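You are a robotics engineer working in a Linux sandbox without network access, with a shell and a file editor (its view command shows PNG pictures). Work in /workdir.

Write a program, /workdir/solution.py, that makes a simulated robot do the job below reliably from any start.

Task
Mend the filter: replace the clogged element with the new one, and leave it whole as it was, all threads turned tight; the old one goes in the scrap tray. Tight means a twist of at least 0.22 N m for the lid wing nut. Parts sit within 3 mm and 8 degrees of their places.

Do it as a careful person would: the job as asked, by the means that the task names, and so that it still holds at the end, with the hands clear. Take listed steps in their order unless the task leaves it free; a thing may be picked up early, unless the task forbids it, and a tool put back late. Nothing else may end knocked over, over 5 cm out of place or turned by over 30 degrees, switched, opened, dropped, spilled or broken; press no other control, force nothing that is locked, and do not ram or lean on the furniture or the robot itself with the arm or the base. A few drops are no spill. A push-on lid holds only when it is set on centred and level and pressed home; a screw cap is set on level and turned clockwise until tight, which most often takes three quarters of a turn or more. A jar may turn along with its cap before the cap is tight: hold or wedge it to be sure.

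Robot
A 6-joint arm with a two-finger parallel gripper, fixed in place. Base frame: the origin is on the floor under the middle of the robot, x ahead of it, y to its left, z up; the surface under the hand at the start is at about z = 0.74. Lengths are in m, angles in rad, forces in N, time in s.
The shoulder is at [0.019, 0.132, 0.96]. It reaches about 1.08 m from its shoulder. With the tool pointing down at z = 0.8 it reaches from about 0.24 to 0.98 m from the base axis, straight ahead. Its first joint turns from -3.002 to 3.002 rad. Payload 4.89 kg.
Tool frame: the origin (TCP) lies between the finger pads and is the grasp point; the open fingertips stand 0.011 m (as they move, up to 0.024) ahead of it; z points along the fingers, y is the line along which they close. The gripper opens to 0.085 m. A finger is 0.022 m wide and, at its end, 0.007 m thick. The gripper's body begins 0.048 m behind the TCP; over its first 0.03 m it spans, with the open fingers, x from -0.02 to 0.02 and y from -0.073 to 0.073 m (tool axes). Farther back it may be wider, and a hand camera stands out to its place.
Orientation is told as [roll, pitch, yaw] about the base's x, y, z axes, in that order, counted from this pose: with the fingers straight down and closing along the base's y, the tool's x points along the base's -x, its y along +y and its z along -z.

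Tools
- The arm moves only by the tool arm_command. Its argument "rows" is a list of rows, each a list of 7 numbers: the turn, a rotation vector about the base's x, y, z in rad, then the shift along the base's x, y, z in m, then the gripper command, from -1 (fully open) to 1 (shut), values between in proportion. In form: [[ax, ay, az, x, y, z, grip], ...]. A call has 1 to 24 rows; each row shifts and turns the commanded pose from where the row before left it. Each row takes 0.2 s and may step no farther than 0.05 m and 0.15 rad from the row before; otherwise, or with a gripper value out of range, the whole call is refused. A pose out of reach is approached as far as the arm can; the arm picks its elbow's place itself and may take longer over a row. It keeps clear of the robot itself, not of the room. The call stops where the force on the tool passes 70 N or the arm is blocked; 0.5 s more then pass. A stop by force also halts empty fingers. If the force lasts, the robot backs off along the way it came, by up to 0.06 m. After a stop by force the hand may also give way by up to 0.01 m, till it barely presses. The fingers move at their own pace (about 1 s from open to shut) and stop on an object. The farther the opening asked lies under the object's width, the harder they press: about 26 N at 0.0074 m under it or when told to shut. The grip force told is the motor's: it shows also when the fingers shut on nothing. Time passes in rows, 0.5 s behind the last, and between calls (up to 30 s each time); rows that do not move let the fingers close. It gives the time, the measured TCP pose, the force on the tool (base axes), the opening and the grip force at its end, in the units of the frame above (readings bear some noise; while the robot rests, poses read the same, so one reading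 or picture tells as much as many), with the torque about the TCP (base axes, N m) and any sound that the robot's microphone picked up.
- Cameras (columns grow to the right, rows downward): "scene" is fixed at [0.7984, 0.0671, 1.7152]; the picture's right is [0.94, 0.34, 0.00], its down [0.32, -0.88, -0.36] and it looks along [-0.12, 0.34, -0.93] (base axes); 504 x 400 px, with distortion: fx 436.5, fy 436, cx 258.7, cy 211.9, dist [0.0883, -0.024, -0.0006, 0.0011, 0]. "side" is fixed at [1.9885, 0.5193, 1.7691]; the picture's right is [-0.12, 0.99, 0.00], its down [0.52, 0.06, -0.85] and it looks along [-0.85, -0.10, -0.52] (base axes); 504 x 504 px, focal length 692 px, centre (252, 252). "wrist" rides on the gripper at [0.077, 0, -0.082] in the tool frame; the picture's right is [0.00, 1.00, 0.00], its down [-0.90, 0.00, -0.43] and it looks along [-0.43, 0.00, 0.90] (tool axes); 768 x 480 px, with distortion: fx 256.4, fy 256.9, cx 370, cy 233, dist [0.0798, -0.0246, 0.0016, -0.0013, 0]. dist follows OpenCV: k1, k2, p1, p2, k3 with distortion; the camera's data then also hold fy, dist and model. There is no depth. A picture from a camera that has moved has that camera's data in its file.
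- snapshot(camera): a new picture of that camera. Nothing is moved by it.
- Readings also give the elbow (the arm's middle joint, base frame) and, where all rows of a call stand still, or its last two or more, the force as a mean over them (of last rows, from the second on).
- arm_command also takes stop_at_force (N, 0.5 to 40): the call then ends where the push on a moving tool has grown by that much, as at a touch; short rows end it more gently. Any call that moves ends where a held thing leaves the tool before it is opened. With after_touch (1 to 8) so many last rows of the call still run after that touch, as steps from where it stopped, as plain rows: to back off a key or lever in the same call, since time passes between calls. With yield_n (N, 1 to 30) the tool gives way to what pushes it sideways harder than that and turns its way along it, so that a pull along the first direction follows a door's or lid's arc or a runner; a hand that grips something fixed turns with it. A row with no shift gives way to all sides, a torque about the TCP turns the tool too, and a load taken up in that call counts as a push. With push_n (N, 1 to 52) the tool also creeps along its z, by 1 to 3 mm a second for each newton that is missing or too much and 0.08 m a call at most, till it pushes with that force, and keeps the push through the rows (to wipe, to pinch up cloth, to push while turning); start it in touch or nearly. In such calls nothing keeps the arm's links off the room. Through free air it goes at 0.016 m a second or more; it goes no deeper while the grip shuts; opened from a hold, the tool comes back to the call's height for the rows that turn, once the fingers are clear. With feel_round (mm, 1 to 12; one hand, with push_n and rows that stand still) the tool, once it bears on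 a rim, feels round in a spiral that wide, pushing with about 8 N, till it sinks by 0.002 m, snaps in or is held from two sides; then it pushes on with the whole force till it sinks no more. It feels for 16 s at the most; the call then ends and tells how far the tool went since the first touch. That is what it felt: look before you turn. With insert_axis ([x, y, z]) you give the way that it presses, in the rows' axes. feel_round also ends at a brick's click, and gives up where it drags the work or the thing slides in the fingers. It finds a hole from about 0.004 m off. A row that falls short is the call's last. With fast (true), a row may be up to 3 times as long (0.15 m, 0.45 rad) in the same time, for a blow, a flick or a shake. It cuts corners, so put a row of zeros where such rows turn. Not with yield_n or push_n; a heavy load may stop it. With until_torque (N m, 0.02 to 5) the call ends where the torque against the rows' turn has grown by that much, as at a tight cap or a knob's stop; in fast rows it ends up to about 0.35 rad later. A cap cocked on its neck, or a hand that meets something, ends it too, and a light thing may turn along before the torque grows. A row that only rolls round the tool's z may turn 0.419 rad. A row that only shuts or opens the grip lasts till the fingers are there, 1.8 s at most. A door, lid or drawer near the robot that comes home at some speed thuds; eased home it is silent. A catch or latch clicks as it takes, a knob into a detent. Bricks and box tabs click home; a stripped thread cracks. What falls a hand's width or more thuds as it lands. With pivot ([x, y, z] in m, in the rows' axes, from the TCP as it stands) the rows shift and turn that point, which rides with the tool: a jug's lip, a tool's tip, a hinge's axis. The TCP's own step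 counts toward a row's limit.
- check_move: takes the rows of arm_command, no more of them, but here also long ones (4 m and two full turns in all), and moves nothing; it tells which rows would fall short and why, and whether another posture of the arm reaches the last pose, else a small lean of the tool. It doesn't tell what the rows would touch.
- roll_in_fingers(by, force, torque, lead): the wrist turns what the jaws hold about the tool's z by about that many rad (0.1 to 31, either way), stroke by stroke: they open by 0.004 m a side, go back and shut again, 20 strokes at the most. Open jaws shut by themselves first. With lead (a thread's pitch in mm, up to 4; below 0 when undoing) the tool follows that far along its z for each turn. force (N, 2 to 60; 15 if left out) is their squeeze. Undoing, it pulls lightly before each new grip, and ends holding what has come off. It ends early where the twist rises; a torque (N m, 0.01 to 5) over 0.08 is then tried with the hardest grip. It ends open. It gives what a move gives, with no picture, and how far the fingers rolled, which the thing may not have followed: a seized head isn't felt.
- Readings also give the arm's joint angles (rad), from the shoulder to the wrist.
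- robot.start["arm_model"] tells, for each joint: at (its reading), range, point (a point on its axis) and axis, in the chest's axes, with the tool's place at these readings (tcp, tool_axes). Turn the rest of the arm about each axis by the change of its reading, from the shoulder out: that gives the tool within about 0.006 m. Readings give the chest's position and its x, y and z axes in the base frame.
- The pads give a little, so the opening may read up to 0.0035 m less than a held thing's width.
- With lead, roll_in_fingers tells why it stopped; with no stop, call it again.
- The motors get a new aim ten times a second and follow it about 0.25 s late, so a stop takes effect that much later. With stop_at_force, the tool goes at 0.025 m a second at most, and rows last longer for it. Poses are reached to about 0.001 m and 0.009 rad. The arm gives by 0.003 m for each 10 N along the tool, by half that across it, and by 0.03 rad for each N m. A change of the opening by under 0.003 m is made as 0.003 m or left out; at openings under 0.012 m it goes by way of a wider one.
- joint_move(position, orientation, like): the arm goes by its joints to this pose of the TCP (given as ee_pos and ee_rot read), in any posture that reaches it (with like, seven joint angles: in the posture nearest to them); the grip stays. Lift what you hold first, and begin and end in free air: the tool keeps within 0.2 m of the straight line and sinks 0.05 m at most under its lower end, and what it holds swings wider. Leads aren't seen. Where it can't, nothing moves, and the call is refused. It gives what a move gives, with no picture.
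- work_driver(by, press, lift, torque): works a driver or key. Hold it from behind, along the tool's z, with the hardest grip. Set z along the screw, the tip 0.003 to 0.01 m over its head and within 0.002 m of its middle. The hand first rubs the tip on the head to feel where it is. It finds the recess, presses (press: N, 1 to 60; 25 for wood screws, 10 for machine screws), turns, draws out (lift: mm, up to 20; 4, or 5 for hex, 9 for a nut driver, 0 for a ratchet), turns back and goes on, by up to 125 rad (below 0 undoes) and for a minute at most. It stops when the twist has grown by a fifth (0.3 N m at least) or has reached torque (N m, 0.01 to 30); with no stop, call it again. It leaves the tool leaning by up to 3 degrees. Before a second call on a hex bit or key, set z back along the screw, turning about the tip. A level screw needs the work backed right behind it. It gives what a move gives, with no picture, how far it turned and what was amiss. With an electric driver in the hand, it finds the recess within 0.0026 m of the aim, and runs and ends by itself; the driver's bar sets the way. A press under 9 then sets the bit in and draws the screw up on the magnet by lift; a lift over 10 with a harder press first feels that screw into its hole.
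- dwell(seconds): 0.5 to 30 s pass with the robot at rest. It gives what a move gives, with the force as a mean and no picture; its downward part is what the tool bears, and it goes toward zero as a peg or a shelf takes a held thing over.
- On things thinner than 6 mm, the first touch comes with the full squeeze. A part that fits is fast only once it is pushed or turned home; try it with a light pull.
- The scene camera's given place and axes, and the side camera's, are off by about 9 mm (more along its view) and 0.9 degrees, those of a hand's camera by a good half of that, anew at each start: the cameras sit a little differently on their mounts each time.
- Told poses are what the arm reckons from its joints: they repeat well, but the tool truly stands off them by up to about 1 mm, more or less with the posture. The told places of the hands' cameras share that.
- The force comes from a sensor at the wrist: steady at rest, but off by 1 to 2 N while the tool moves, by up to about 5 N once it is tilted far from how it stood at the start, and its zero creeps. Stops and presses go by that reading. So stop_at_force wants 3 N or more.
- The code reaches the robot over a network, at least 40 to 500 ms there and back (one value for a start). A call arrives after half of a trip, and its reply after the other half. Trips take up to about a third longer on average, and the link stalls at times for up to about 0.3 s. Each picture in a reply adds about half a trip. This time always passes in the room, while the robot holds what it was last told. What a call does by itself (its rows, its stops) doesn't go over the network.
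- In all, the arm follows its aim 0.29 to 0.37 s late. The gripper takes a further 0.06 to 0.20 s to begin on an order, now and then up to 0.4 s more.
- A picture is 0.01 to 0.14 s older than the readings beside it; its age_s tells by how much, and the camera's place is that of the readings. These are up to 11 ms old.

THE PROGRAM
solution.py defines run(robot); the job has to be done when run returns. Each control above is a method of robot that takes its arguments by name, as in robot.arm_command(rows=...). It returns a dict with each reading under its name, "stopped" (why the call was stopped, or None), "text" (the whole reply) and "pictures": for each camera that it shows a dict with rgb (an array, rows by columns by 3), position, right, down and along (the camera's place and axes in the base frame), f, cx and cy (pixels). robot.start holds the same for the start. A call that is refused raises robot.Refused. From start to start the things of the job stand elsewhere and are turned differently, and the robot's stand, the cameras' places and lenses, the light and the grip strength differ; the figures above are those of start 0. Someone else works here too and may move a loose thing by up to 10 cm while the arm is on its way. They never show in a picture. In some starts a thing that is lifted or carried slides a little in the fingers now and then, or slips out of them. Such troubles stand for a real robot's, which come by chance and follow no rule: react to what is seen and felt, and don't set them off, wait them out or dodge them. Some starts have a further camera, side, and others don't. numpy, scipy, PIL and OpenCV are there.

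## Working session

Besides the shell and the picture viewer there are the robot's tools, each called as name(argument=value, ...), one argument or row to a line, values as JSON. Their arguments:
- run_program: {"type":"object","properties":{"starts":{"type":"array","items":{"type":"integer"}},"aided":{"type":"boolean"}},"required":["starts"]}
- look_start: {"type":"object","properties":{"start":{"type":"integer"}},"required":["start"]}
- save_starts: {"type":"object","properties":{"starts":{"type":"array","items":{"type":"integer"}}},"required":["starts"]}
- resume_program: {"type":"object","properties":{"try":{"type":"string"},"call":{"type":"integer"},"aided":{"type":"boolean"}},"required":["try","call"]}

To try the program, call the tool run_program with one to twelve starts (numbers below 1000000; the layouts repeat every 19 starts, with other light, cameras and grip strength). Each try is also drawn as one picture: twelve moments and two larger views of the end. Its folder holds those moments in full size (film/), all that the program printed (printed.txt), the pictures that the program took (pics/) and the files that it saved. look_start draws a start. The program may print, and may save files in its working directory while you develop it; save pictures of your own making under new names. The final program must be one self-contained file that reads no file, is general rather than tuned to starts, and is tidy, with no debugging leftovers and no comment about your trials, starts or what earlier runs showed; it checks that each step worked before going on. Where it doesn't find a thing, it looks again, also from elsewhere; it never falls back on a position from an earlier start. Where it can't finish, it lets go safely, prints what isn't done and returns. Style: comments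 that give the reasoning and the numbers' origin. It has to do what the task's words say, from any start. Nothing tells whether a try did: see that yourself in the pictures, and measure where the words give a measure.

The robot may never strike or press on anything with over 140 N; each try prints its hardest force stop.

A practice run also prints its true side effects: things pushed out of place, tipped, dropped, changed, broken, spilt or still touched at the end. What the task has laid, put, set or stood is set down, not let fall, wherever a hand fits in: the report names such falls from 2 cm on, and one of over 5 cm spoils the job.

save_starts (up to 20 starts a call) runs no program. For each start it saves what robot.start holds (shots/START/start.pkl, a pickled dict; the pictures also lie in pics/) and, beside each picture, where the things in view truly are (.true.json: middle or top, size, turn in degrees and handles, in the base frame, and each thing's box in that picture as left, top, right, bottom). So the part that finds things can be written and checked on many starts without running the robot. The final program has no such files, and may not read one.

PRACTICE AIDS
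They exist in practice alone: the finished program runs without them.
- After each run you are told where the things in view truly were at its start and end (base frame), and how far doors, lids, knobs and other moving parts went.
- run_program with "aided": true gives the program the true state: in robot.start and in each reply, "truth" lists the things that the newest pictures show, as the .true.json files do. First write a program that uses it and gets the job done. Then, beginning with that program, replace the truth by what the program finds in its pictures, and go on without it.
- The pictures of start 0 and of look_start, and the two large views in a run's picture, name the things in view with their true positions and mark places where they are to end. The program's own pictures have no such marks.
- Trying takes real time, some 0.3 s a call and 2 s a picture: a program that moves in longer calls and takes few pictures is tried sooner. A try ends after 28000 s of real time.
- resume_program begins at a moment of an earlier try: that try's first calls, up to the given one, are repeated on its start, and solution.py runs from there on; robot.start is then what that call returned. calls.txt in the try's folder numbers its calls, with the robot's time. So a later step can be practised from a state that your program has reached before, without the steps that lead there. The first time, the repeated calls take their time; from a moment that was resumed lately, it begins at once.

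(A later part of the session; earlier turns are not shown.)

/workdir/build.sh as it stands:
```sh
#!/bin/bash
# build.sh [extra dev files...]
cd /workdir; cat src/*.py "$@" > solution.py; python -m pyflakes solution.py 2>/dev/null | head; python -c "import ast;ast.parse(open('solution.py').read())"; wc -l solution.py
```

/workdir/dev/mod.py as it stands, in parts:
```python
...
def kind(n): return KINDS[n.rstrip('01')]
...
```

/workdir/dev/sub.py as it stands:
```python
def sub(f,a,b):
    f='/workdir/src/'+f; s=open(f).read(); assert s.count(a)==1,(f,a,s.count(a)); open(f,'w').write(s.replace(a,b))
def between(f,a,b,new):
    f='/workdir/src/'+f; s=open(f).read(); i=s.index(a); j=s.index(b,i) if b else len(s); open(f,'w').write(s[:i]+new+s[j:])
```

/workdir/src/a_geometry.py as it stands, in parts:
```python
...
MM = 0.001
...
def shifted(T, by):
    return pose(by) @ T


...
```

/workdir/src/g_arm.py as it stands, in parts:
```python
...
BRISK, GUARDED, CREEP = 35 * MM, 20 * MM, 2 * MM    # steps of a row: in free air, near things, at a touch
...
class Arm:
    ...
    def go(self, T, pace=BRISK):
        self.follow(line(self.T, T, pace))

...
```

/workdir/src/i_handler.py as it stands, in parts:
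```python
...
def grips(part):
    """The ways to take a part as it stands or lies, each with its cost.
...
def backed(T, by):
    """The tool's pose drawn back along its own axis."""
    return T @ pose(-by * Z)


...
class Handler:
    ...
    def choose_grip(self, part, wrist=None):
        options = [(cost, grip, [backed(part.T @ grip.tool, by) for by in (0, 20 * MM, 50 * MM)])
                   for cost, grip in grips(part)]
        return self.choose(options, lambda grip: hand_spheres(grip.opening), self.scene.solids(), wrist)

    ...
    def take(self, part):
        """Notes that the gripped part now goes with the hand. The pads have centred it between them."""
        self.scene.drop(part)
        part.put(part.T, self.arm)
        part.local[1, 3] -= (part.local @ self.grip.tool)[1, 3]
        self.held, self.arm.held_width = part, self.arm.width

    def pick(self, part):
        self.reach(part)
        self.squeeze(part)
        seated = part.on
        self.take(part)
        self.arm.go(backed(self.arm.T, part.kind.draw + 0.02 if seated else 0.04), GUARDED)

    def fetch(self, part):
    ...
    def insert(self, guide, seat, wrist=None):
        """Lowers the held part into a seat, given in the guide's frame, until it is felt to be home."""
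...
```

```bash
cd /workdir && awk '/> tighten/{f=1} f{print} /STEP DONE/{f=0}' runs/021_start1028/log.txt | sed 's/  */ /g' | cut -c1-170 | head -70; grep -n 'grip cost' runs/021_start1035/log.txt | sed 's/  */ /g'
```

```text
325 690 > tighten wing nut
326 691 . 1 d [0. 0. 0.] r -0.08 -> [594.6 438.3 901.4] w 16.8 F [0.4 0. 0.4] Mz 0.25 q6 0.29
327 692 . 1 d [0. 0. 0.] r -0.08 -> [594.6 438.3 901.4] w 16.8 F [0.8 0.1 0.4] Mz 0.20 q6 0.37
328 693 . 1 d [0. 0. 0.] r -0.08 -> [594.6 438.3 901.4] w 16.8 F [ 0.5 0.5 -0.3] Mz 0.14 q6 0.46
329 694 . 1 d [0. 0. 0.] r -0.08 -> [594.5 438.3 901.4] w 16.8 F [0.7 0.2 0.8] Mz 0.08 q6 0.54
330 695 . 1 d [0. 0. 0.] r -0.08 -> [594.5 438.2 901.6] w 16.5 F [ 0.4 0.2 -0.1] Mz 0.01 q6 0.62
331 697 . 1 d [0. 0. 0.] r -0.08 -> [594.5 438.2 901.6] w 16.0 F [ 0.2 -0.2 0. ] Mz 0.08 q6 0.70
332 698 . 1 d [0. 0. 0.] r -0.08 -> [594.5 438.2 901.6] w 15.5 F [0. 0.1 0.3] Mz 0.28 q6 0.77
333 699 . 1 d [0. 0. 0.] r -0.08 -> [594.5 438.3 901.6] w 16.0 F [0.4 0.1 0.5] Mz 0.34 q6 0.85
334 700 . 1 d [0. 0. 0.] r -0.08 -> [594.5 438.3 901.6] w 16.0 F [ 0.6 -0.4 0.6] Mz 0.40 q6 0.93
335 701 . 1 d [0. 0. 0.] r -0.08 -> [594.6 438.2 901.6] w 16.0 F [ 1. -0.4 -0.1] Mz 0.48 q6 1.00
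336 703 . 1 d [0. 0. 0.] r 0.00 -> [594.6 438.3 901.6] w 36.7 F [0.2 0. 0. ] Mz 0.03 q6 1.02
337 705 . 5 d [-0.1 0. 70. ] r 0.00 -> [594.2 438.1 971.3] w 36.7 F [ 0.6 0.8 -0.1] Mz 0.02 q6 1.02
338 705 track housing 1 pic 56 s 0.41 c 0.97 moved [-0.9 -0.7 0.1] -0.4 err [ 0.4 -0.2 -0. ] yaw -0.3 tilt 0
338 705 track wing nut 1 pic 56 s 0.50 c 0.00 moved [-0. 0. -0.1] 3.8 err [ 0.6 -0.4 0.5] yaw -1.1 tilt 0
338 705 STEP DONE 10
395 836 > tighten wing nut
396 837 . 1 d [0. 0. 0.] r -0.08 -> [512.3 356.4 901.9] w 16.8 F [0.5 0.3 0.7] Mz 0.22 q6 2.61
397 839 . 1 d [0. 0. 0.] r -0.08 -> [512.4 356.4 901.9] w 16.8 F [0.7 0. 0.2] Mz 0.15 q6 2.69
398 840 . 1 d [0. 0. 0.] r -0.08 -> [512.4 356.4 901.9] w 16.8 F [ 1.1 -0.2 -0.3] Mz 0.07 q6 2.77
399 841 . 1 d [0. 0. 0.] r -0.08 -> [512.4 356.3 901.9] w 16.5 F [ 0.6 -0.3 -0.3] Mz 0.02 q6 2.85
400 843 . 1 d [0. 0. 0.] r 0.00 -> [512.4 356.3 901.9] w 50.0 F [ 0.3 -0.3 -0.3] Mz 0.02 q6 2.85
401 845 . 8 d [0. 0. 0.] r 3.14 -> [512.4 356.4 902.1] w 50.0 F [ 0.4 0.3 -0.2] Mz 0.02 q6 -0.29
402 847 . 1 d [0. 0. 0.] r 0.00 -> [512.4 356.3 902. ] w 16.5 F [ 1.1 0.2 -0.4] Mz -0.05 q6 -0.29
403 848 . 1 d [0. 0. 0.] r -0.08 -> [512.4 356.3 902. ] w 16.0 F [ 0.4 0.2 -0.5] Mz 0.04 q6 -0.21
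404 850 . 1 d [0. 0. 0.] r -0.08 -> [512.4 356.3 902. ] w 15.5 F [ 1.1 0. -0.1] Mz 0.23 q6 -0.14
405 851 . 1 d [0. 0. 0.] r -0.08 -> [512.5 356.3 902. ] w 16.0 F [0.5 0.3 0. ] Mz 0.32 q6 -0.06
406 852 . 1 d [0. 0. 0.] r -0.08 -> [512.4 356.3 902. ] w 16.0 F [ 0.3 -0.3 0. ] Mz 0.38 q6 0.02
407 853 . 1 d [0. 0. 0.] r -0.08 -> [512.3 356.2 902. ] w 16.0 F [ 0.2 -0.6 -0.4] Mz 0.48 q6 0.10
408 854 . 1 d [0. 0. 0.] r 0.00 -> [512.3 356.2 902. ] w 36.7 F [ 0.3 0. -0.3] Mz 0.03 q6 0.11
409 856 . 5 d [ 0.1 0. 70. ] r 0.00 -> [511.8 356.2 972.1] w 36.7 F [ 0.3 0.2 -0.7] Mz 0.02 q6 0.11
410 856 track housing 1 pic 62 s 0.40 c 0.91 moved [0.1 0.6 0. ] -0.4 err [ 0.3 0.2 -0. ] yaw -0.6 tilt 0
410 856 track wing nut 1 pic 62 s 0.45 c 0.00 moved [ 0. -0. 0.] 1.8 err [0.9 0.6 0.5] yaw -2.8 tilt 0
410 856 STEP DONE 11
27: 27 48 grip cost 0.66 opening 37 lean 0 cpu 0.0
104: 90 177 grip cost 0.64 opening 37 lean 0 cpu 0.0
181:153 300 grip cost 0.41 opening 85 lean 0 cpu 0.0
220:177 348 grip cost 0.40 opening 85 lean 0 cpu 0.0
246:192 372 grip cost 0.68 opening 41 lean 0 cpu 0.3
276:207 397 grip cost 0.49 opening 69 lean 0 cpu 0.2
306:224 425 grip cost 0.20 opening 69 lean 0 cpu 0.2
340:245 464 grip cost 0.14 opening 41 lean 0 cpu 0.3
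380:267 494 grip cost 0.39 opening 85 lean 0 cpu 0.0
413:287 530 grip cost 1.79 opening 59 lean 0 cpu 0.1
438:303 556 grip cost 0.14 opening 37 lean 0 cpu 0.0
520:372 688 grip cost 1.74 opening 37 lean 15 cpu 0.1
545:388 714 grip cost 0.11 opening 37 lean 0 cpu 0.0
630:463 850 grip cost 0.70 opening 37 lean 0 cpu 0.0
663:489 882 grip cost 0.69 opening 37 lean 0 cpu 0.0
```

```bash
cd /workdir && awk '/STEP DONE 11/{f=1} f{print}' runs/021_start1007/log.txt | sed 's/  */ /g' | cut -c1-170 | head -42;  awk '/STEP DONE 11/{f=1} f{print}' runs/021_start1028/log.txt | sed 's/  */ /g' | cut -c1-170 | head -38
```

```text
407 781 STEP DONE 11
407 781 > reach wing nut
407 781 grip cost 2.24 opening 59 lean 15 cpu 0.1
408 786 . 17 d [ 84.4 103. 0. ] r -1.86 -> [632.2 494.9 971.4] w 59.7 F [-0.1 1.6 -0.2] Mz 0.01 q6 2.27
409 786 track housing 1 pic 63 s 0.56 c 0.96 moved [ 1.2 0.6 -0. ] 0.2 err [ 0.4 1.1 -0. ] yaw 0.4 tilt 0
409 786 track wing nut 1 pic 63 s 0.50 c 0.00 moved [ 0. -0. 0.] 1.2 err [-0.2 0.6 0.5] yaw -0.6 tilt 0
410 789 . 5 d [ -0.8 -11.6 -47. ] r 0.02 {'stop_at_force': 5} -> [631.7 482.9 924.9] w 59.7 F [ 0.5 2.1 -0.1] Mz 0.01 q6 2.24
411 789 track housing 1 pic 64 s 0.56 c 0.93 moved [-0.1 -0.2 0. ] -0.2 err [ 0.3 1. -0. ] yaw 0.2 tilt 0
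411 789 track wing nut 1 pic 64 s 0.46 c 0.00 moved [-0. 0. -0.1] 0.3 err [-0.2 0.4 0.5] yaw -0.5 tilt 0
411 789 track housing 2 pic 64 s 0.56 c 0.93 moved [ 0.1 -0. 0. ] 0.1 err [ 0.4 1. -0. ] yaw 0.3 tilt 0
411 789 track wing nut 2 pic 64 s 0.48 c 0.00 moved [-0. 0. -0.] -0.2 err [-0.2 0.5 0.5] yaw -0.6 tilt 0
412 792 . 6 d [ -0.6 -4.7 -19.1] r 0.00 {'stop_at_force': 4} -> [630.8 478. 905.6] w 59.7 F [-0.3 2. 0.1] Mz 0.03 q6 2.23
413 794 . 1 d [0. 0. 0.] r 0.00 -> [630.6 478.1 905.8] w 39.9 F [0.9 2.6 0.7] Mz 0.00 q6 2.23
414 795 . 1 d [0. 0. 0.] r 0.04 -> [630.5 477.9 905.8] w 39.9 F [1.3 1.6 0.8] Mz -0.37 q6 2.21
415 796 . 1 d [0. 0. 0.] r 0.04 -> [630.3 478. 905.8] w 39.9 F [-1. 2.3 0.8] Mz -0.34 q6 2.16
416 797 . 1 d [0. 0. 0.] r 0.04 -> [630.2 477.5 905.7] w 39.9 F [0.2 1.5 0.2] Mz -0.31 q6 2.13
417 798 . 1 d [0. 0. 0.] r 0.04 -> [629.9 478.4 905.8] w 39.9 F [-3.1 3.1 0.5] Mz -0.29 q6 2.09
418 799 . 1 d [0. 0. 0.] r 0.04 -> [629.7 478.8 905.8] w 39.9 F [-4. 0.8 -0.5] Mz -0.21 q6 2.05
419 800 . 1 d [0. 0. 0.] r 0.04 -> [629.6 479.3 905.3] w 39.6 F [-3.8 2. 0.3] Mz -0.20 q6 2.00
420 801 . 1 d [0. 0. 0.] r 0.04 -> [629.5 478.9 905.2] w 39.6 F [-2.8 2.1 0.3] Mz -0.14 q6 1.96
421 802 . 1 d [0. 0. 0.] r 0.04 -> [629.3 478.8 905. ] w 39.3 F [-3.9 4. 0. ] Mz -0.10 q6 1.92
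422 803 . 1 d [0. 0. 0.] r 0.04 -> [629.1 479. 905. ] w 38.8 F [-6.4 0.6 0.4] Mz -0.11 q6 1.89
423 804 . 1 d [0. 0. 0.] r 0.04 -> [629. 478.4 905.2] w 38.4 F [-7. 0.2 -0.2] Mz -0.03 q6 1.84
424 806 . 1 d [0. 0. 0.] r 0.04 -> [628.8 478.8 905.2] w 38.1 F [-4.9 0.8 -0.2] Mz 0.00 q6 1.80
425 807 . 1 d [0. 0. 0.] r 0.04 -> [628.7 478.5 905.2] w 37.6 F [-6.2 0.8 -0.4] Mz 0.02 q6 1.76
426 808 . 1 d [0. 0. 0.] r 0.04 -> [628.5 478.4 905.1] w 36.7 F [-5.9 0.7 -0.3] Mz 0.02 q6 1.72
427 809 . 1 d [0. 0. 0.] r 0.04 -> [628.7 478.3 904.8] w 36.0 F [-6.8 -0.6 -0.7] Mz 0.09 q6 1.67
428 811 . 1 d [0. 0. 0.] r 0.04 -> [628.7 478. 904.8] w 35.2 F [-5.5 0.5 -0.2] Mz 0.16 q6 1.63
429 812 . 1 d [0. 0. 0.] r 0.04 -> [628.5 478.1 904.8] w 34.3 F [-5.9 0.7 -0.5] Mz 0.20 q6 1.58
430 814 . 1 d [0. 0. 0.] r 0.04 -> [629.5 479.5 907.7] w 20.1 F [-6.5 2.1 3.5] Mz 0.42 q6 1.54
430 814 BREAKAWAY 0.37 [-37. -34. -31. -29. -21. -20. -14. -10. -11. -3. 0. 2. 2. 9. 16. 20. 42.]
431 816 . 1 d [0. 0. 0.] r 0.00 -> [629.7 479.6 907.7] w 58.8 F [-0.1 2.1 0.3] Mz -0.05 q6 1.54
432 817 . 5 d [-11.1 14.2 67.6] r 0.00 -> [618.9 493. 973.3] w 58.8 F [-0.5 2.3 -0.2] Mz -0.03 q6 1.58
432 817 > reach wing nut
432 817 grip cost 0.71 opening 37 lean 0 cpu 0.0
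433 819 . 2 d [0. 0. 5.3] r 0.00 -> [619. 492.7 978.6] w 36.7 F [-0.1 1.6 -0.9] Mz -0.03 q6 1.58
434 822 . 15 d [-71.1 -99.5 0. ] r 1.68 -> [547.9 393.4 979.1] w 36.7 F [0.3 0.2 0.6] Mz 0.01 q6 -0.28
435 822 track housing 1 pic 65 s 0.59 c 0.94 moved [2.1 6.1 0. ] -9.9 err [-1.2 0.5 -0. ] yaw 0.3 tilt 0
435 822 grip cost 0.65 opening 37 lean 0 cpu 0.0
436 824 . 3 d [-4.4 14. 0. ] r -0.17 -> [543.2 407.3 979. ] w 36.7 F [-0.3 0. 0.1] Mz 0.00 q6 -0.09
437 824 track housing 1 pic 66 s 0.58 c 0.91 moved [-0.1 0.1 0. ] -0.2 err [-1.2 0.5 -0. ] yaw 0.1 tilt 0
437 824 track wing nut 1 pic 66 s 0.53 c 0.00 moved [ 0. -0. 0.] 0.4 err [-0.7 0.7 0.5] yaw -0.0 tilt 0
410 856 STEP DONE 11
410 856 > reach wing nut
410 856 grip cost 2.24 opening 59 lean 15 cpu 0.1
411 862 . 17 d [ 84.5 103.2 0. ] r -1.95 -> [597.3 459. 971.9] w 58.7 F [0.9 0. 0.3] Mz -0.03 q6 2.25
412 862 track housing 1 pic 63 s 0.37 c 0.96 moved [ 0.1 -0.4 0. ] 0.0 err [ 0.5 -0.2 -0. ] yaw -0.6 tilt 0
412 862 track wing nut 1 pic 63 s 0.34 c 0.00 moved [-0. 0. -0.] 0.6 err [ 0.9 -0.5 0.5] yaw -0.7 tilt 0
413 866 . 5 d [ -1.9 -12.9 -47.5] r 0.01 {'stop_at_force': 5} -> [595. 445.5 924.8] w 58.7 F [ 0.4 -0.7 0.6] Mz 0.00 q6 2.23
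414 866 track housing 1 pic 64 s 0.37 c 0.94 moved [-0.1 0.1 0.1] 0.0 err [ 0.4 -0. -0. ] yaw -0.5 tilt 0
414 866 track wing nut 1 pic 64 s 0.38 c 0.00 moved [-0. 0. -0.2] -0.4 err [ 0.8 -0.4 0.5] yaw -1.1 tilt 0
414 866 track housing 2 pic 64 s 0.38 c 0.94 moved [-0. -0.1 0.1] 0.0 err [ 0.4 -0.1 -0. ] yaw -0.5 tilt 0
414 866 track wing nut 2 pic 64 s 0.37 c 0.00 moved [-0. 0. -0.2] 0.3 err [ 0.8 -0.4 0.5] yaw -0.7 tilt 0
415 869 . 6 d [ 0. -4.2 -19. ] r -0.00 {'stop_at_force': 4} -> [595.1 441.5 905.2] w 58.7 F [ 1.1 -0.4 0.3] Mz -0.01 q6 2.22
416 871 . 1 d [0. 0. 0.] r 0.00 -> [594.7 441.7 905.4] w 40.0 F [-0.5 -2.8 0.4] Mz 0.01 q6 2.22
417 872 . 1 d [0. 0. 0.] r 0.04 -> [594.7 442. 905.4] w 40.0 F [-0.8 -1.7 0.7] Mz -0.43 q6 2.20
418 874 . 1 d [0. 0. 0.] r 0.04 -> [594.3 442. 905.3] w 40.0 F [-0.7 -0.1 0.7] Mz -0.30 q6 2.15
419 875 . 1 d [0. 0. 0.] r 0.04 -> [594.2 441.9 905.3] w 40.0 F [-1.7 1.2 1.3] Mz -0.36 q6 2.12
420 876 . 1 d [0. 0. 0.] r 0.04 -> [594.1 441.8 905.3] w 40.0 F [-3. 1.9 -0.1] Mz -0.23 q6 2.08
421 877 . 1 d [0. 0. 0.] r 0.04 -> [594. 441.8 905.3] w 40.0 F [-5.4 -0.3 0.8] Mz -0.30 q6 2.04
422 878 . 1 d [0. 0. 0.] r 0.04 -> [594. 441.6 905.3] w 40.0 F [-5.8 0.1 1.8] Mz -0.27 q6 2.00
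423 879 . 1 d [0. 0. 0.] r 0.04 -> [593.8 441.8 905.3] w 40.0 F [-3. -0.2 0.4] Mz -0.21 q6 1.96
424 881 . 1 d [0. 0. 0.] r 0.04 -> [593.7 441.5 905.4] w 40.0 F [-6.6 -0.2 3.7] Mz -0.16 q6 1.92
425 882 . 1 d [0. 0. 0.] r 0.04 -> [593.6 441.4 905.4] w 40.0 F [-5.8 -0.6 1.5] Mz -0.11 q6 1.88
426 883 . 1 d [0. 0. 0.] r 0.04 -> [593.5 441.2 905.4] w 40.0 F [-4.2 0.6 1.4] Mz -0.11 q6 1.84
427 884 . 1 d [0. 0. 0.] r 0.04 -> [593.5 441.1 905.4] w 40.0 F [-4.6 0.1 0.5] Mz -0.09 q6 1.79
428 885 . 1 d [0. 0. 0.] r 0.04 -> [593.4 441.1 905.4] w 40.0 F [-5.5 -0.1 0.4] Mz -0.05 q6 1.75
429 886 . 1 d [0. 0. 0.] r 0.04 -> [593.3 441.2 905.4] w 40.0 F [-7.8 -1.7 0.7] Mz -0.06 q6 1.72
430 888 . 1 d [0. 0. 0.] r 0.04 -> [593.2 441.2 905.4] w 40.0 F [-7.8 -1.5 1.6] Mz -0.05 q6 1.67
431 889 . 1 d [0. 0. 0.] r 0.04 -> [593.2 441.2 905.4] w 40.0 F [-7.6 -0.9 0.3] Mz -0.09 q6 1.63
432 890 . 1 d [0. 0. 0.] r 0.04 -> [593.2 441.2 905.4] w 40.0 F [-7.7 -0.9 1.8] Mz -0.07 q6 1.59
433 891 . 1 d [0. 0. 0.] r 0.04 -> [593. 441.3 905.4] w 40.0 F [-7.9 -2.2 2.1] Mz -0.05 q6 1.55
433 891 BREAKAWAY 0.43 [-43. -30. -36. -23. -30. -27. -21. -16. -11. -11. -9. -5. -6. -5. -9. -7. -5.]
434 894 . 1 d [0. 0. 0.] r 0.00 -> [593. 441.2 905.5] w 59.5 F [-0.2 0.3 0.7] Mz 0.02 q6 1.55
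435 895 . 5 d [-10.1 15. 67.6] r 0.00 -> [585. 457.3 973.2] w 59.5 F [-0.4 0.3 1.1] Mz 0.00 q6 1.57
435 895 > reach wing nut
435 895 grip cost 0.70 opening 37 lean 0 cpu 0.0
436 897 . 2 d [0. 0. 5.4] r 0.00 -> [584.9 457.2 978.3] w 36.5 F [0. 0.6 1. ] Mz 0.00 q6 1.57
437 901 . 15 d [ -73. -101. 0.] r 1.68 -> [512. 356.6 978.2] w 36.5 F [0.4 0.3 0.1] Mz 0.03 q6 -0.30
438 901 track housing 1 pic 65 s 0.41 c 0.93 moved [0.6 0.4 0.1] -0.4 err [ 1. -0.6 -0. ] yaw 0.1 tilt 0
```

```bash
cd /workdir && python - <<'EOF'
import sys; sys.path.insert(0,'dev')
from sub import *
sub('i_handler.py',"""        options = [(cost, grip, [backed(part.T @ grip.tool, by) for by in (0, 20 * MM, 50 * MM)])
                   for cost, grip in grips(part)]
""","""        \"\"\"The best grip and its cost. Where wrist is given the part is to be turned, which takes the working grip.\"\"\"
        options = [(cost, grip, [backed(part.T @ grip.tool, by) for by in (0, 20 * MM, 50 * MM)])
                   for cost, grip in grips(part) if grip.working or wrist is None]
""")
sub('i_handler.py',"""        seated = part.on
        self.take(part)
        self.arm.go(backed(self.arm.T, part.kind.draw + 0.02 if seated else 0.04), GUARDED)
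""","""        clear = shifted(self.arm.T, (part.kind.draw + 0.02) * Z) if part.on else backed(self.arm.T, 0.04)
        self.take(part)
        self.arm.go(clear, GUARDED)
""")
EOF
sed -i 's/^INJECT = .*/INJECT = 0.12/; s/^CHECK = .*/CHECK = False/' dev/check.py; ./build.sh dev/tail.py dev/check.py
```

```text
1792 solution.py
```

run_program(
  starts=[1000,1001,1002,1003,1004,1005,1006,1008,1009,1010,1018,1033],
  aided=true,
)

```text
start 1000: the program ran to its end; ended at 884 s after 474 calls; force stops 0; side effects: none; picture: runs/022_start1000/film.png
truly, at the start (base frame, m): new element middle [0.851, 0.266, 0.796], turned 180.0 degrees; filter lid middle [0.694, 0.327, 0.869], turned 45.0 degrees; lid wing nut middle [0.653, 0.286, 0.886], turned 45.0 degrees; lid wing nut middle [0.735, 0.368, 0.886], turned 45.0 degrees; scrap top [0.68, 0.115, 0.744], turned 45.0 degrees; filter housing middle [0.692, 0.329, 0.815], turned 45.0 degrees; scrap tray middle [0.68, 0.115, 0.757], turned 45.0 degrees; return filter leaflet middle [0.493, 0.514, 0.873], turned 33.0 degrees
truly, at the end (base frame, m): new element middle [0.693, 0.327, 0.808], turned -179.0 degrees; filter lid middle [0.695, 0.327, 0.869], turned 45.0 degrees; lid wing nut middle [0.653, 0.286, 0.886], turned 45.0 degrees; lid wing nut middle [0.735, 0.368, 0.886], turned 44.0 degrees; clogged element middle [0.681, 0.114, 0.8], turned 30.0 degrees; scrap top [0.68, 0.115, 0.744], turned 45.0 degrees; filter housing middle [0.692, 0.329, 0.815], turned 45.0 degrees; scrap tray middle [0.68, 0.115, 0.757], turned 45.0 degrees; return filter leaflet middle [0.493, 0.514, 0.873], turned 33.0 degrees
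The filter is mended.

start 1001: the program ran to its end; ended at 902 s after 505 calls; force stops 0; side effects: none; picture: runs/022_start1001/film.png
truly, at the start (base frame, m): new element middle [0.548, 0.224, 0.796], turned -72.0 degrees; filter lid middle [0.624, 0.327, 0.869], turned 45.0 degrees; lid wing nut middle [0.583, 0.286, 0.886], turned 45.0 degrees; lid wing nut middle [0.665, 0.368, 0.886], turned 45.0 degrees; scrap top [0.61, 0.115, 0.744], turned 45.0 degrees; return filter leaflet middle [0.422, 0.513, 0.873], turned 25.0 degrees; filter housing middle [0.622, 0.329, 0.815], turned 45.0 degrees
truly, at the end (base frame, m): new element middle [0.623, 0.328, 0.808], turned -75.0 degrees; filter lid middle [0.623, 0.326, 0.869], turned 44.0 degrees; lid wing nut middle [0.582, 0.286, 0.886], turned -134.0 degrees; lid wing nut middle [0.665, 0.367, 0.886], turned 42.0 degrees; clogged element middle [0.609, 0.114, 0.8], turned 22.0 degrees; scrap top [0.61, 0.115, 0.744], turned 45.0 degrees; filter housing middle [0.621, 0.329, 0.815], turned 44.0 degrees; scrap tray middle [0.61, 0.115, 0.757], turned 45.0 degrees; return filter leaflet middle [0.422, 0.513, 0.873], turned 25.0 degrees
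The filter is mended.

start 1002: the program ran to its end; ended at 969 s after 486 calls; force stops 0; side effects: none; picture: runs/022_start1002/film.png
truly, at the start (base frame, m): new element middle [0.676, 0.496, 0.796], turned 170.0 degrees; filter lid middle [0.588, 0.362, 0.869], turned 45.0 degrees; lid wing nut middle [0.547, 0.321, 0.886], turned 45.0 degrees; lid wing nut middle [0.629, 0.403, 0.886], turned 45.0 degrees; scrap top [0.574, 0.15, 0.744], turned 45.0 degrees; scrap tray middle [0.574, 0.15, 0.757], turned 45.0 degrees
truly, at the end (base frame, m): new element middle [0.588, 0.359, 0.808], turned 138.0 degrees; filter lid middle [0.588, 0.358, 0.869], turned 44.0 degrees; lid wing nut middle [0.469, 0.302, 0.75], turned -38.0 degrees; lid wing nut middle [0.751, 0.373, 0.747], turned -113.0 degrees; clogged element middle [0.574, 0.149, 0.8], turned 30.0 degrees; scrap top [0.574, 0.15, 0.744], turned 45.0 degrees; scrap tray middle [0.574, 0.15, 0.757], turned 45.0 degrees; filter housing middle [0.586, 0.361, 0.815], turned 44.0 degrees
Stopped, because the wing nut is nowhere to be seen. Not done: tightening the first wing nut; tightening the second wing nut.

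start 1003: the program ran to its end; ended at 627 s after 264 calls; force stops 0; side effects: none; picture: runs/022_start1003/film.png
truly, at the start (base frame, m): new element middle [0.672, 0.448, 0.796], turned 65.0 degrees; filter lid middle [0.588, 0.291, 0.869], turned 45.0 degrees; lid wing nut middle [0.547, 0.25, 0.886], turned 45.0 degrees; lid wing nut middle [0.629, 0.332, 0.886], turned 45.0 degrees; scrap top [0.574, 0.079, 0.744], turned 45.0 degrees; scrap tray middle [0.574, 0.079, 0.757], turned 45.0 degrees; filter housing middle [0.586, 0.294, 0.815], turned 45.0 degrees; return filter leaflet middle [0.431, 0.479, 0.873], turned 46.0 degrees
truly, at the end (base frame, m): new element middle [0.672, 0.448, 0.796], turned 65.0 degrees; filter spring middle [0.588, 0.291, 0.866], turned 45.0 degrees; filter lid middle [0.756, 0.176, 0.768], turned 84.0 degrees; lid wing nut middle [0.47, 0.231, 0.75], turned -40.0 degrees; lid wing nut middle [0.709, 0.352, 0.75], turned -128.0 degrees; clogged element middle [0.588, 0.291, 0.808], turned 45.0 degrees; scrap top [0.574, 0.079, 0.744], turned 45.0 degrees; return filter leaflet middle [0.431, 0.479, 0.873], turned 46.0 degrees; filter housing middle [0.586, 0.293, 0.815], turned 45.0 degrees; scrap tray middle [0.574, 0.079, 0.757], turned 45.0 degrees
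Stopped, because the lid is nowhere to be seen. Not done: taking off the lid; taking off the spring; putting the clogged element in the scrap tray; fitting the new element; fitting the spring; fitting the lid; tightening the first wing nut; tightening the second wing nut.

start 1004: the program ran to its end; ended at 1029 s after 453 calls; force stops 0; side effects: none; picture: runs/022_start1004/film.png
truly, at the start (base frame, m): new element middle [0.746, 0.23, 0.796], turned -158.0 degrees; filter lid middle [0.624, 0.256, 0.869], turned 45.0 degrees; lid wing nut middle [0.583, 0.215, 0.886], turned 45.0 degrees; lid wing nut middle [0.665, 0.297, 0.886], turned 45.0 degrees; scrap top [0.61, 0.044, 0.744], turned 45.0 degrees; filter housing middle [0.622, 0.258, 0.815], turned 45.0 degrees; return filter leaflet middle [0.469, 0.454, 0.873], turned 61.0 degrees; scrap tray middle [0.61, 0.044, 0.757], turned 45.0 degrees
truly, at the end (base frame, m): new element middle [0.625, 0.255, 0.808], turned -126.0 degrees; filter lid middle [0.625, 0.255, 0.869], turned 45.0 degrees; lid wing nut middle [0.584, 0.213, 0.886], turned -135.0 degrees; lid wing nut middle [0.666, 0.295, 0.886], turned 43.0 degrees; clogged element middle [0.612, 0.044, 0.8], turned 15.0 degrees; scrap top [0.61, 0.044, 0.744], turned 45.0 degrees; filter housing middle [0.623, 0.257, 0.815], turned 45.0 degrees; scrap tray middle [0.61, 0.044, 0.757], turned 45.0 degrees; return filter leaflet middle [0.469, 0.454, 0.873], turned 61.0 degrees
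The filter is mended.

start 1005: the program ran to its end; ended at 624 s after 257 calls; force stops 0; side effects: rf lid on the floor; picture: runs/022_start1005/film.png
truly, at the start (base frame, m): new element middle [0.527, 0.408, 0.796], turned -26.0 degrees; filter lid middle [0.624, 0.327, 0.869], turned 45.0 degrees; lid wing nut middle [0.583, 0.286, 0.886], turned 45.0 degrees; lid wing nut middle [0.665, 0.368, 0.886], turned 45.0 degrees; scrap top [0.61, 0.115, 0.744], turned 45.0 degrees; scrap tray middle [0.61, 0.115, 0.757], turned 45.0 degrees; filter housing middle [0.621, 0.329, 0.815], turned 45.0 degrees
truly, at the end (base frame, m): new element middle [0.527, 0.408, 0.796], turned -26.0 degrees; filter spring middle [0.623, 0.327, 0.866], turned 90.0 degrees; filter lid middle [0.992, -0.54, 0.029], turned -108.0 degrees; lid wing nut middle [0.505, 0.266, 0.75], turned -56.0 degrees; lid wing nut middle [0.684, 0.447, 0.75], turned -65.0 degrees; clogged element middle [0.624, 0.327, 0.808], turned 45.0 degrees; scrap top [0.61, 0.115, 0.744], turned 45.0 degrees; return filter leaflet middle [0.38, 0.507, 0.873], turned 41.0 degrees; filter housing middle [0.621, 0.329, 0.815], turned 45.0 degrees; scrap tray middle [0.61, 0.115, 0.757], turned 45.0 degrees
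Stopped, because the lid is nowhere to be seen. Not done: taking off the lid; taking off the spring; putting the clogged element in the scrap tray; fitting the new element; fitting the spring; fitting the lid; tightening the first wing nut; tightening the second wing nut.

start 1006: the program ran to its end; ended at 593 s after 271 calls; force stops 0; side effects: none; picture: runs/022_start1006/film.png
truly, at the start (base frame, m): new element middle [0.791, 0.33, 0.796], turned -136.0 degrees; filter lid middle [0.624, 0.256, 0.869], turned 45.0 degrees; lid wing nut middle [0.583, 0.215, 0.886], turned 45.0 degrees; lid wing nut middle [0.665, 0.297, 0.886], turned 45.0 degrees; scrap top [0.61, 0.044, 0.744], turned 45.0 degrees; return filter leaflet middle [0.465, 0.479, 0.873], turned 63.0 degrees; filter housing middle [0.621, 0.258, 0.815], turned 45.0 degrees
truly, at the end (base frame, m): new element middle [0.791, 0.33, 0.796], turned -136.0 degrees; filter lid middle [0.624, 0.256, 0.869], turned 45.0 degrees; lid wing nut middle [0.51, 0.202, 0.747], turned -110.0 degrees; lid wing nut middle [0.684, 0.376, 0.75], turned -61.0 degrees; scrap top [0.61, 0.044, 0.744], turned 45.0 degrees; return filter leaflet middle [0.465, 0.479, 0.873], turned 63.0 degrees; filter housing middle [0.622, 0.258, 0.815], turned 45.0 degrees; gear housing middle [0.814, 0.742, 0.767], turned 45.0 degrees; pump gasket middle [0.876, 0.68, 0.768], turned 45.0 degrees; pump parts board middle [0.845, 0.711, 0.753], turned 45.0 degrees; pump cover middle [0.752, 0.804, 0.765], turned 45.0 degrees; pump gasket middle [0.938, 0.617, 0.768], turned 45.0 degrees
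Stopped, because the wing nut is nowhere to be seen. Not done: taking off the second wing nut; taking off the lid; taking off the spring; putting the clogged element in the scrap tray; fitting the new element; fitting the spring; fitting the lid; tightening the first wing nut; tightening the second wing nut.

start 1008: the program ran to its end; ended at 420 s after 195 calls; force stops 0; side effects: none; picture: runs/022_start1008/film.png
truly, at the start (base frame, m): new element middle [0.728, 0.33, 0.796], turned 78.0 degrees; filter lid middle [0.553, 0.256, 0.869], turned 45.0 degrees; lid wing nut middle [0.512, 0.215, 0.886], turned 45.0 degrees; lid wing nut middle [0.594, 0.297, 0.886], turned 45.0 degrees; scrap top [0.539, 0.044, 0.744], turned 45.0 degrees; return filter leaflet middle [0.364, 0.406, 0.873], turned 41.0 degrees; filter housing middle [0.551, 0.258, 0.815], turned 45.0 degrees; scrap tray middle [0.539, 0.044, 0.757], turned 45.0 degrees
truly, at the end (base frame, m): new element middle [0.728, 0.33, 0.796], turned 78.0 degrees; filter lid middle [0.553, 0.256, 0.869], turned 45.0 degrees; lid wing nut middle [0.512, 0.215, 0.886], turned 45.0 degrees; lid wing nut middle [0.627, 0.258, 0.75], turned -139.0 degrees; scrap top [0.539, 0.044, 0.744], turned 45.0 degrees; scrap tray middle [0.539, 0.044, 0.757], turned 45.0 degrees; filter housing middle [0.551, 0.258, 0.815], turned 45.0 degrees
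Stopped, because the wing nut is nowhere to be seen. Not done: taking off the first wing nut; taking off the second wing nut; taking off the lid; taking off the spring; putting the clogged element in the scrap tray; fitting the new element; fitting the spring; fitting the lid; tightening the first wing nut; tightening the second wing nut.

start 1009: the program ran to its end; ended at 791 s after 412 calls; force stops 0; side effects: none; picture: runs/022_start1009/film.png
truly, at the start (base frame, m): new element middle [0.685, 0.487, 0.796], turned 68.0 degrees; filter lid middle [0.553, 0.397, 0.869], turned 45.0 degrees; lid wing nut middle [0.512, 0.356, 0.886], turned 45.0 degrees; lid wing nut middle [0.594, 0.439, 0.886], turned 45.0 degrees; scrap top [0.539, 0.185, 0.744], turned 45.0 degrees; return filter leaflet middle [0.424, 0.604, 0.873], turned 51.0 degrees; filter housing middle [0.551, 0.4, 0.815], turned 45.0 degrees
truly, at the end (base frame, m): new element middle [0.553, 0.398, 0.808], turned 71.0 degrees; filter lid middle [0.553, 0.397, 0.869], turned 45.0 degrees; lid wing nut middle [0.511, 0.357, 0.886], turned -138.0 degrees; lid wing nut middle [0.595, 0.438, 0.886], turned 174.0 degrees; clogged element middle [0.538, 0.183, 0.8], turned 15.0 degrees; scrap top [0.539, 0.185, 0.744], turned 45.0 degrees; filter housing middle [0.551, 0.399, 0.815], turned 44.0 degrees; return filter leaflet middle [0.424, 0.604, 0.873], turned 51.0 degrees; scrap tray middle [0.539, 0.185, 0.757], turned 45.0 degrees
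The filter is mended.

start 1010: the program ran to its end; ended at 961 s after 503 calls; force stops 0; side effects: none; picture: runs/022_start1010/film.png
truly, at the start (base frame, m): new element middle [0.678, 0.313, 0.796], turned 15.0 degrees; filter lid middle [0.553, 0.327, 0.869], turned 45.0 degrees; lid wing nut middle [0.512, 0.286, 0.886], turned 45.0 degrees; lid wing nut middle [0.594, 0.368, 0.886], turned 45.0 degrees; scrap top [0.539, 0.115, 0.744], turned 45.0 degrees; return filter leaflet middle [0.361, 0.513, 0.873], turned 29.0 degrees; filter housing middle [0.551, 0.329, 0.815], turned 45.0 degrees
truly, at the end (base frame, m): new element middle [0.554, 0.326, 0.808], turned 36.0 degrees; filter lid middle [0.553, 0.326, 0.869], turned 44.0 degrees; lid wing nut middle [0.512, 0.286, 0.886], turned 42.0 degrees; lid wing nut middle [0.595, 0.367, 0.886], turned 39.0 degrees; clogged element middle [0.539, 0.114, 0.8], turned 29.0 degrees; scrap top [0.539, 0.115, 0.744], turned 45.0 degrees; filter housing middle [0.551, 0.329, 0.815], turned 44.0 degrees; scrap tray middle [0.539, 0.115, 0.757], turned 45.0 degrees; return filter leaflet middle [0.361, 0.513, 0.873], turned 29.0 degrees
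The filter is mended.

start 1018: the program ran to its end; ended at 1053 s after 570 calls; force stops 0; side effects: rf clogged was dropped, not set down; picture: runs/022_start1018/film.png
truly, at the start (base frame, m): new element middle [0.852, 0.268, 0.796], turned 72.0 degrees; filter lid middle [0.624, 0.256, 0.869], turned 45.0 degrees; lid wing nut middle [0.583, 0.215, 0.886], turned 45.0 degrees; lid wing nut middle [0.665, 0.297, 0.886], turned 45.0 degrees; scrap top [0.61, 0.044, 0.744], turned 45.0 degrees; scrap tray middle [0.61, 0.044, 0.757], turned 45.0 degrees
truly, at the end (base frame, m): new element middle [0.624, 0.255, 0.808], turned 88.0 degrees; filter lid middle [0.624, 0.256, 0.869], turned 44.0 degrees; lid wing nut middle [0.582, 0.215, 0.886], turned 41.0 degrees; lid wing nut middle [0.665, 0.296, 0.886], turned 38.0 degrees; clogged element middle [0.61, 0.043, 0.8], turned 25.0 degrees; scrap top [0.61, 0.044, 0.744], turned 45.0 degrees; filter housing middle [0.621, 0.258, 0.815], turned 44.0 degrees; return filter leaflet middle [0.446, 0.41, 0.873], turned 56.0 degrees; scrap tray middle [0.61, 0.044, 0.757], turned 45.0 degrees
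The filter is mended.

start 1033: the program ran to its end; ended at 531 s after 286 calls; force stops 0; side effects: none; picture: runs/022_start1033/film.png
truly, at the start (base frame, m): new element middle [0.621, 0.489, 0.796], turned -14.0 degrees; filter lid middle [0.518, 0.362, 0.869], turned 45.0 degrees; lid wing nut middle [0.477, 0.321, 0.886], turned 45.0 degrees; lid wing nut middle [0.559, 0.403, 0.886], turned 45.0 degrees; scrap top [0.503, 0.15, 0.744], turned 45.0 degrees; return filter leaflet middle [0.298, 0.544, 0.873], turned 29.0 degrees
truly, at the end (base frame, m): new element middle [0.809, 0.525, 0.765], turned -171.0 degrees; filter lid middle [0.338, 0.341, 0.769], turned 45.0 degrees; lid wing nut middle [0.419, 0.262, 0.75], turned -169.0 degrees; lid wing nut middle [0.638, 0.342, 0.75], turned -129.0 degrees; clogged element middle [0.505, 0.149, 0.8], turned 30.0 degrees; scrap top [0.503, 0.15, 0.744], turned 45.0 degrees; filter housing middle [0.516, 0.364, 0.815], turned 45.0 degrees; pump gasket middle [0.832, 0.723, 0.768], turned 45.0 degrees; pump gasket middle [0.77, 0.786, 0.768], turned 45.0 degrees; pump parts board middle [0.739, 0.817, 0.753], turned 45.0 degrees
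Stopped, because the hand cannot get at the new element where it is. Not done: fitting the new element; fitting the spring; fitting the lid; tightening the first wing nut; tightening the second wing nut.
```

```bash
cd /workdir; for d in runs/022_*; do echo "== $(basename $d)"; grep -h '!!\|INJECTED\|> find\|TRACK FAILED' $d/log.txt | sed 's/  */ /g' | cut -c1-110 | head -14; done
```

```text
== 022_start1000
163 321 INJECTED DROP lid
164 325 !! Setback a part slipped out of the fingers
166 329 > find lid
360 673 INJECTED DROP wing nut
361 676 !! Setback a part slipped out of the fingers
363 679 > find wing nut
386 717 INJECTED DROP wing nut
387 720 !! Setback a part slipped out of the fingers
389 723 > find wing nut
== 022_start1001
148 284 INJECTED DROP wing nut
149 286 !! Setback a part slipped out of the fingers
151 289 > find wing nut
173 330 INJECTED DROP wing nut
174 333 !! Setback a part slipped out of the fingers
176 336 > find wing nut
196 370 INJECTED DROP wing nut
197 373 !! Setback a part slipped out of the fingers
199 376 > find wing nut
265 485 INJECTED DROP clogged element
266 488 !! Setback a part slipped out of the fingers
268 492 > find clogged element
== 022_start1002
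215 413 INJECTED DROP new element
216 416 !! Setback a part slipped out of the fingers
218 420 > find new element
237 456 INJECTED DROP new element
238 460 !! Setback a part slipped out of the fingers
240 463 > find new element
259 499 INJECTED DROP new element
260 503 !! Setback a part slipped out of the fingers
262 506 > find new element
346 663 INJECTED DROP wing nut
347 666 !! Setback a part slipped out of the fingers
349 669 > find wing nut
368 715 TRACK FAILED wing nut 2 pic 82 s 0.24 c 0.00 moved [-1.4 -1.8 0. ] 5.8 err [3. 0.7 1.3] yaw -16.9 tilt
409 815 TRACK FAILED wing nut 2 pic 99 s 0.15 c 0.00 moved [-0. -0. -0.1] 10.2 err [ 77.3 16.1 141. ] yaw 40.7
== 022_start1003
163 378 INJECTED DROP lid
164 383 !! Setback a part slipped out of the fingers
166 387 > find lid
185 433 TRACK FAILED lid 2 pic 28 s 0.17 c 0.00 moved [-0.4 -0.2 0.1] 0.1 err [-166.9 114.4 101. ] yaw -39.6 t
232 554 TRACK FAILED lid 2 pic 48 s 0.17 c 0.00 moved [-0.5 -0.4 -0. ] 0.0 err [-166.9 114.9 101. ] yaw -29.4 
259 617 !! Unfinished the lid is nowhere to be seen
== 022_start1004
148 347 INJECTED DROP wing nut
149 352 !! Setback a part slipped out of the fingers
151 356 > find wing nut
237 533 INJECTED DROP new element
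238 537 !! Setback a part slipped out of the fingers
240 541 > find new element
== 022_start1005
163 375 INJECTED DROP lid
164 379 !! Setback a part slipped out of the fingers
166 383 > find lid
252 613 !! Unfinished the lid is nowhere to be seen
== 022_start1006
147 311 INJECTED DROP wing nut
148 315 !! Setback a part slipped out of the fingers
150 318 > find wing nut
174 365 !! Setback a part slipped out of the fingers
176 368 > find wing nut
191 402 TRACK FAILED wing nut 2 pic 29 s 0.27 c 0.00 moved [ 0. 0.6 -0.2] 0.5 err [-2.9 0.7 1.3] yaw 10.2 tilt
226 490 TRACK FAILED wing nut 2 pic 43 s 0.27 c 0.00 moved [0.3 1.6 0. ] 1.1 err [-3.4 -0.1 1.3] yaw 3.2 tilt 
259 570 TRACK FAILED wing nut 2 pic 57 s 0.14 c 0.00 moved [-0. -0. -0.1] 6.5 err [-18.9 -79.4 136.5] yaw 69.2
266 583 !! Unfinished the wing nut is nowhere to be seen
== 022_start1008
 84 171 INJECTED DROP wing nut
 85 175 !! Setback a part slipped out of the fingers
 87 178 > find wing nut
101 204 TRACK FAILED wing nut 2 pic 17 s 0.42 c 0.00 moved [ 0.1 0.6 -0. ] 14.8 err [-1.7 3.2 8.5] yaw -3.6 ti
143 302 TRACK FAILED wing nut 2 pic 34 s 0.39 c 0.00 moved [-0.7 0.7 -0. ] 2.0 err [-1.1 3.7 8.5] yaw 11.8 til
162 344 TRACK FAILED wing nut 2 pic 42 s 0.12 c 0.00 moved [0. 0. 0.1] 14.7 err [82.7 82.8 2.8] yaw -43.6 tilt
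190 410 !! Unfinished the wing nut is nowhere to be seen
== 022_start1009
== 022_start1010
147 299 INJECTED DROP wing nut
148 302 !! Setback a part slipped out of the fingers
150 305 > find wing nut
203 406 INJECTED DROP spring
204 409 !! Setback a part slipped out of the fingers
206 412 > find spring
260 503 INJECTED DROP new element
261 506 !! Setback a part slipped out of the fingers
263 510 > find new element
283 546 INJECTED DROP new element
284 550 !! Setback a part slipped out of the fingers
286 554 > find new element
== 022_start1018
165 327 !! Setback a part slipped out of the fingers
167 330 > find wing nut
187 368 INJECTED DROP wing nut
188 370 !! Setback a part slipped out of the fingers
190 373 > find wing nut
257 492 INJECTED DROP clogged element
258 496 !! Setback a part slipped out of the fingers
260 499 > find clogged element
279 534 INJECTED DROP clogged element
280 538 !! Setback a part slipped out of the fingers
282 541 > find clogged element
304 582 INJECTED DROP clogged element
305 586 !! Setback a part slipped out of the fingers
307 589 > find clogged element
== 022_start1033
147 285 INJECTED DROP wing nut
148 288 !! Setback a part slipped out of the fingers
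150 291 > find wing nut
202 382 INJECTED DROP spring
203 386 !! Setback a part slipped out of the fingers
205 389 > find spring
260 478 INJECTED DROP new element
261 482 !! Setback a part slipped out of the fingers
263 485 > find new element
282 526 !! Unfinished the hand cannot get at the new element where it is
```

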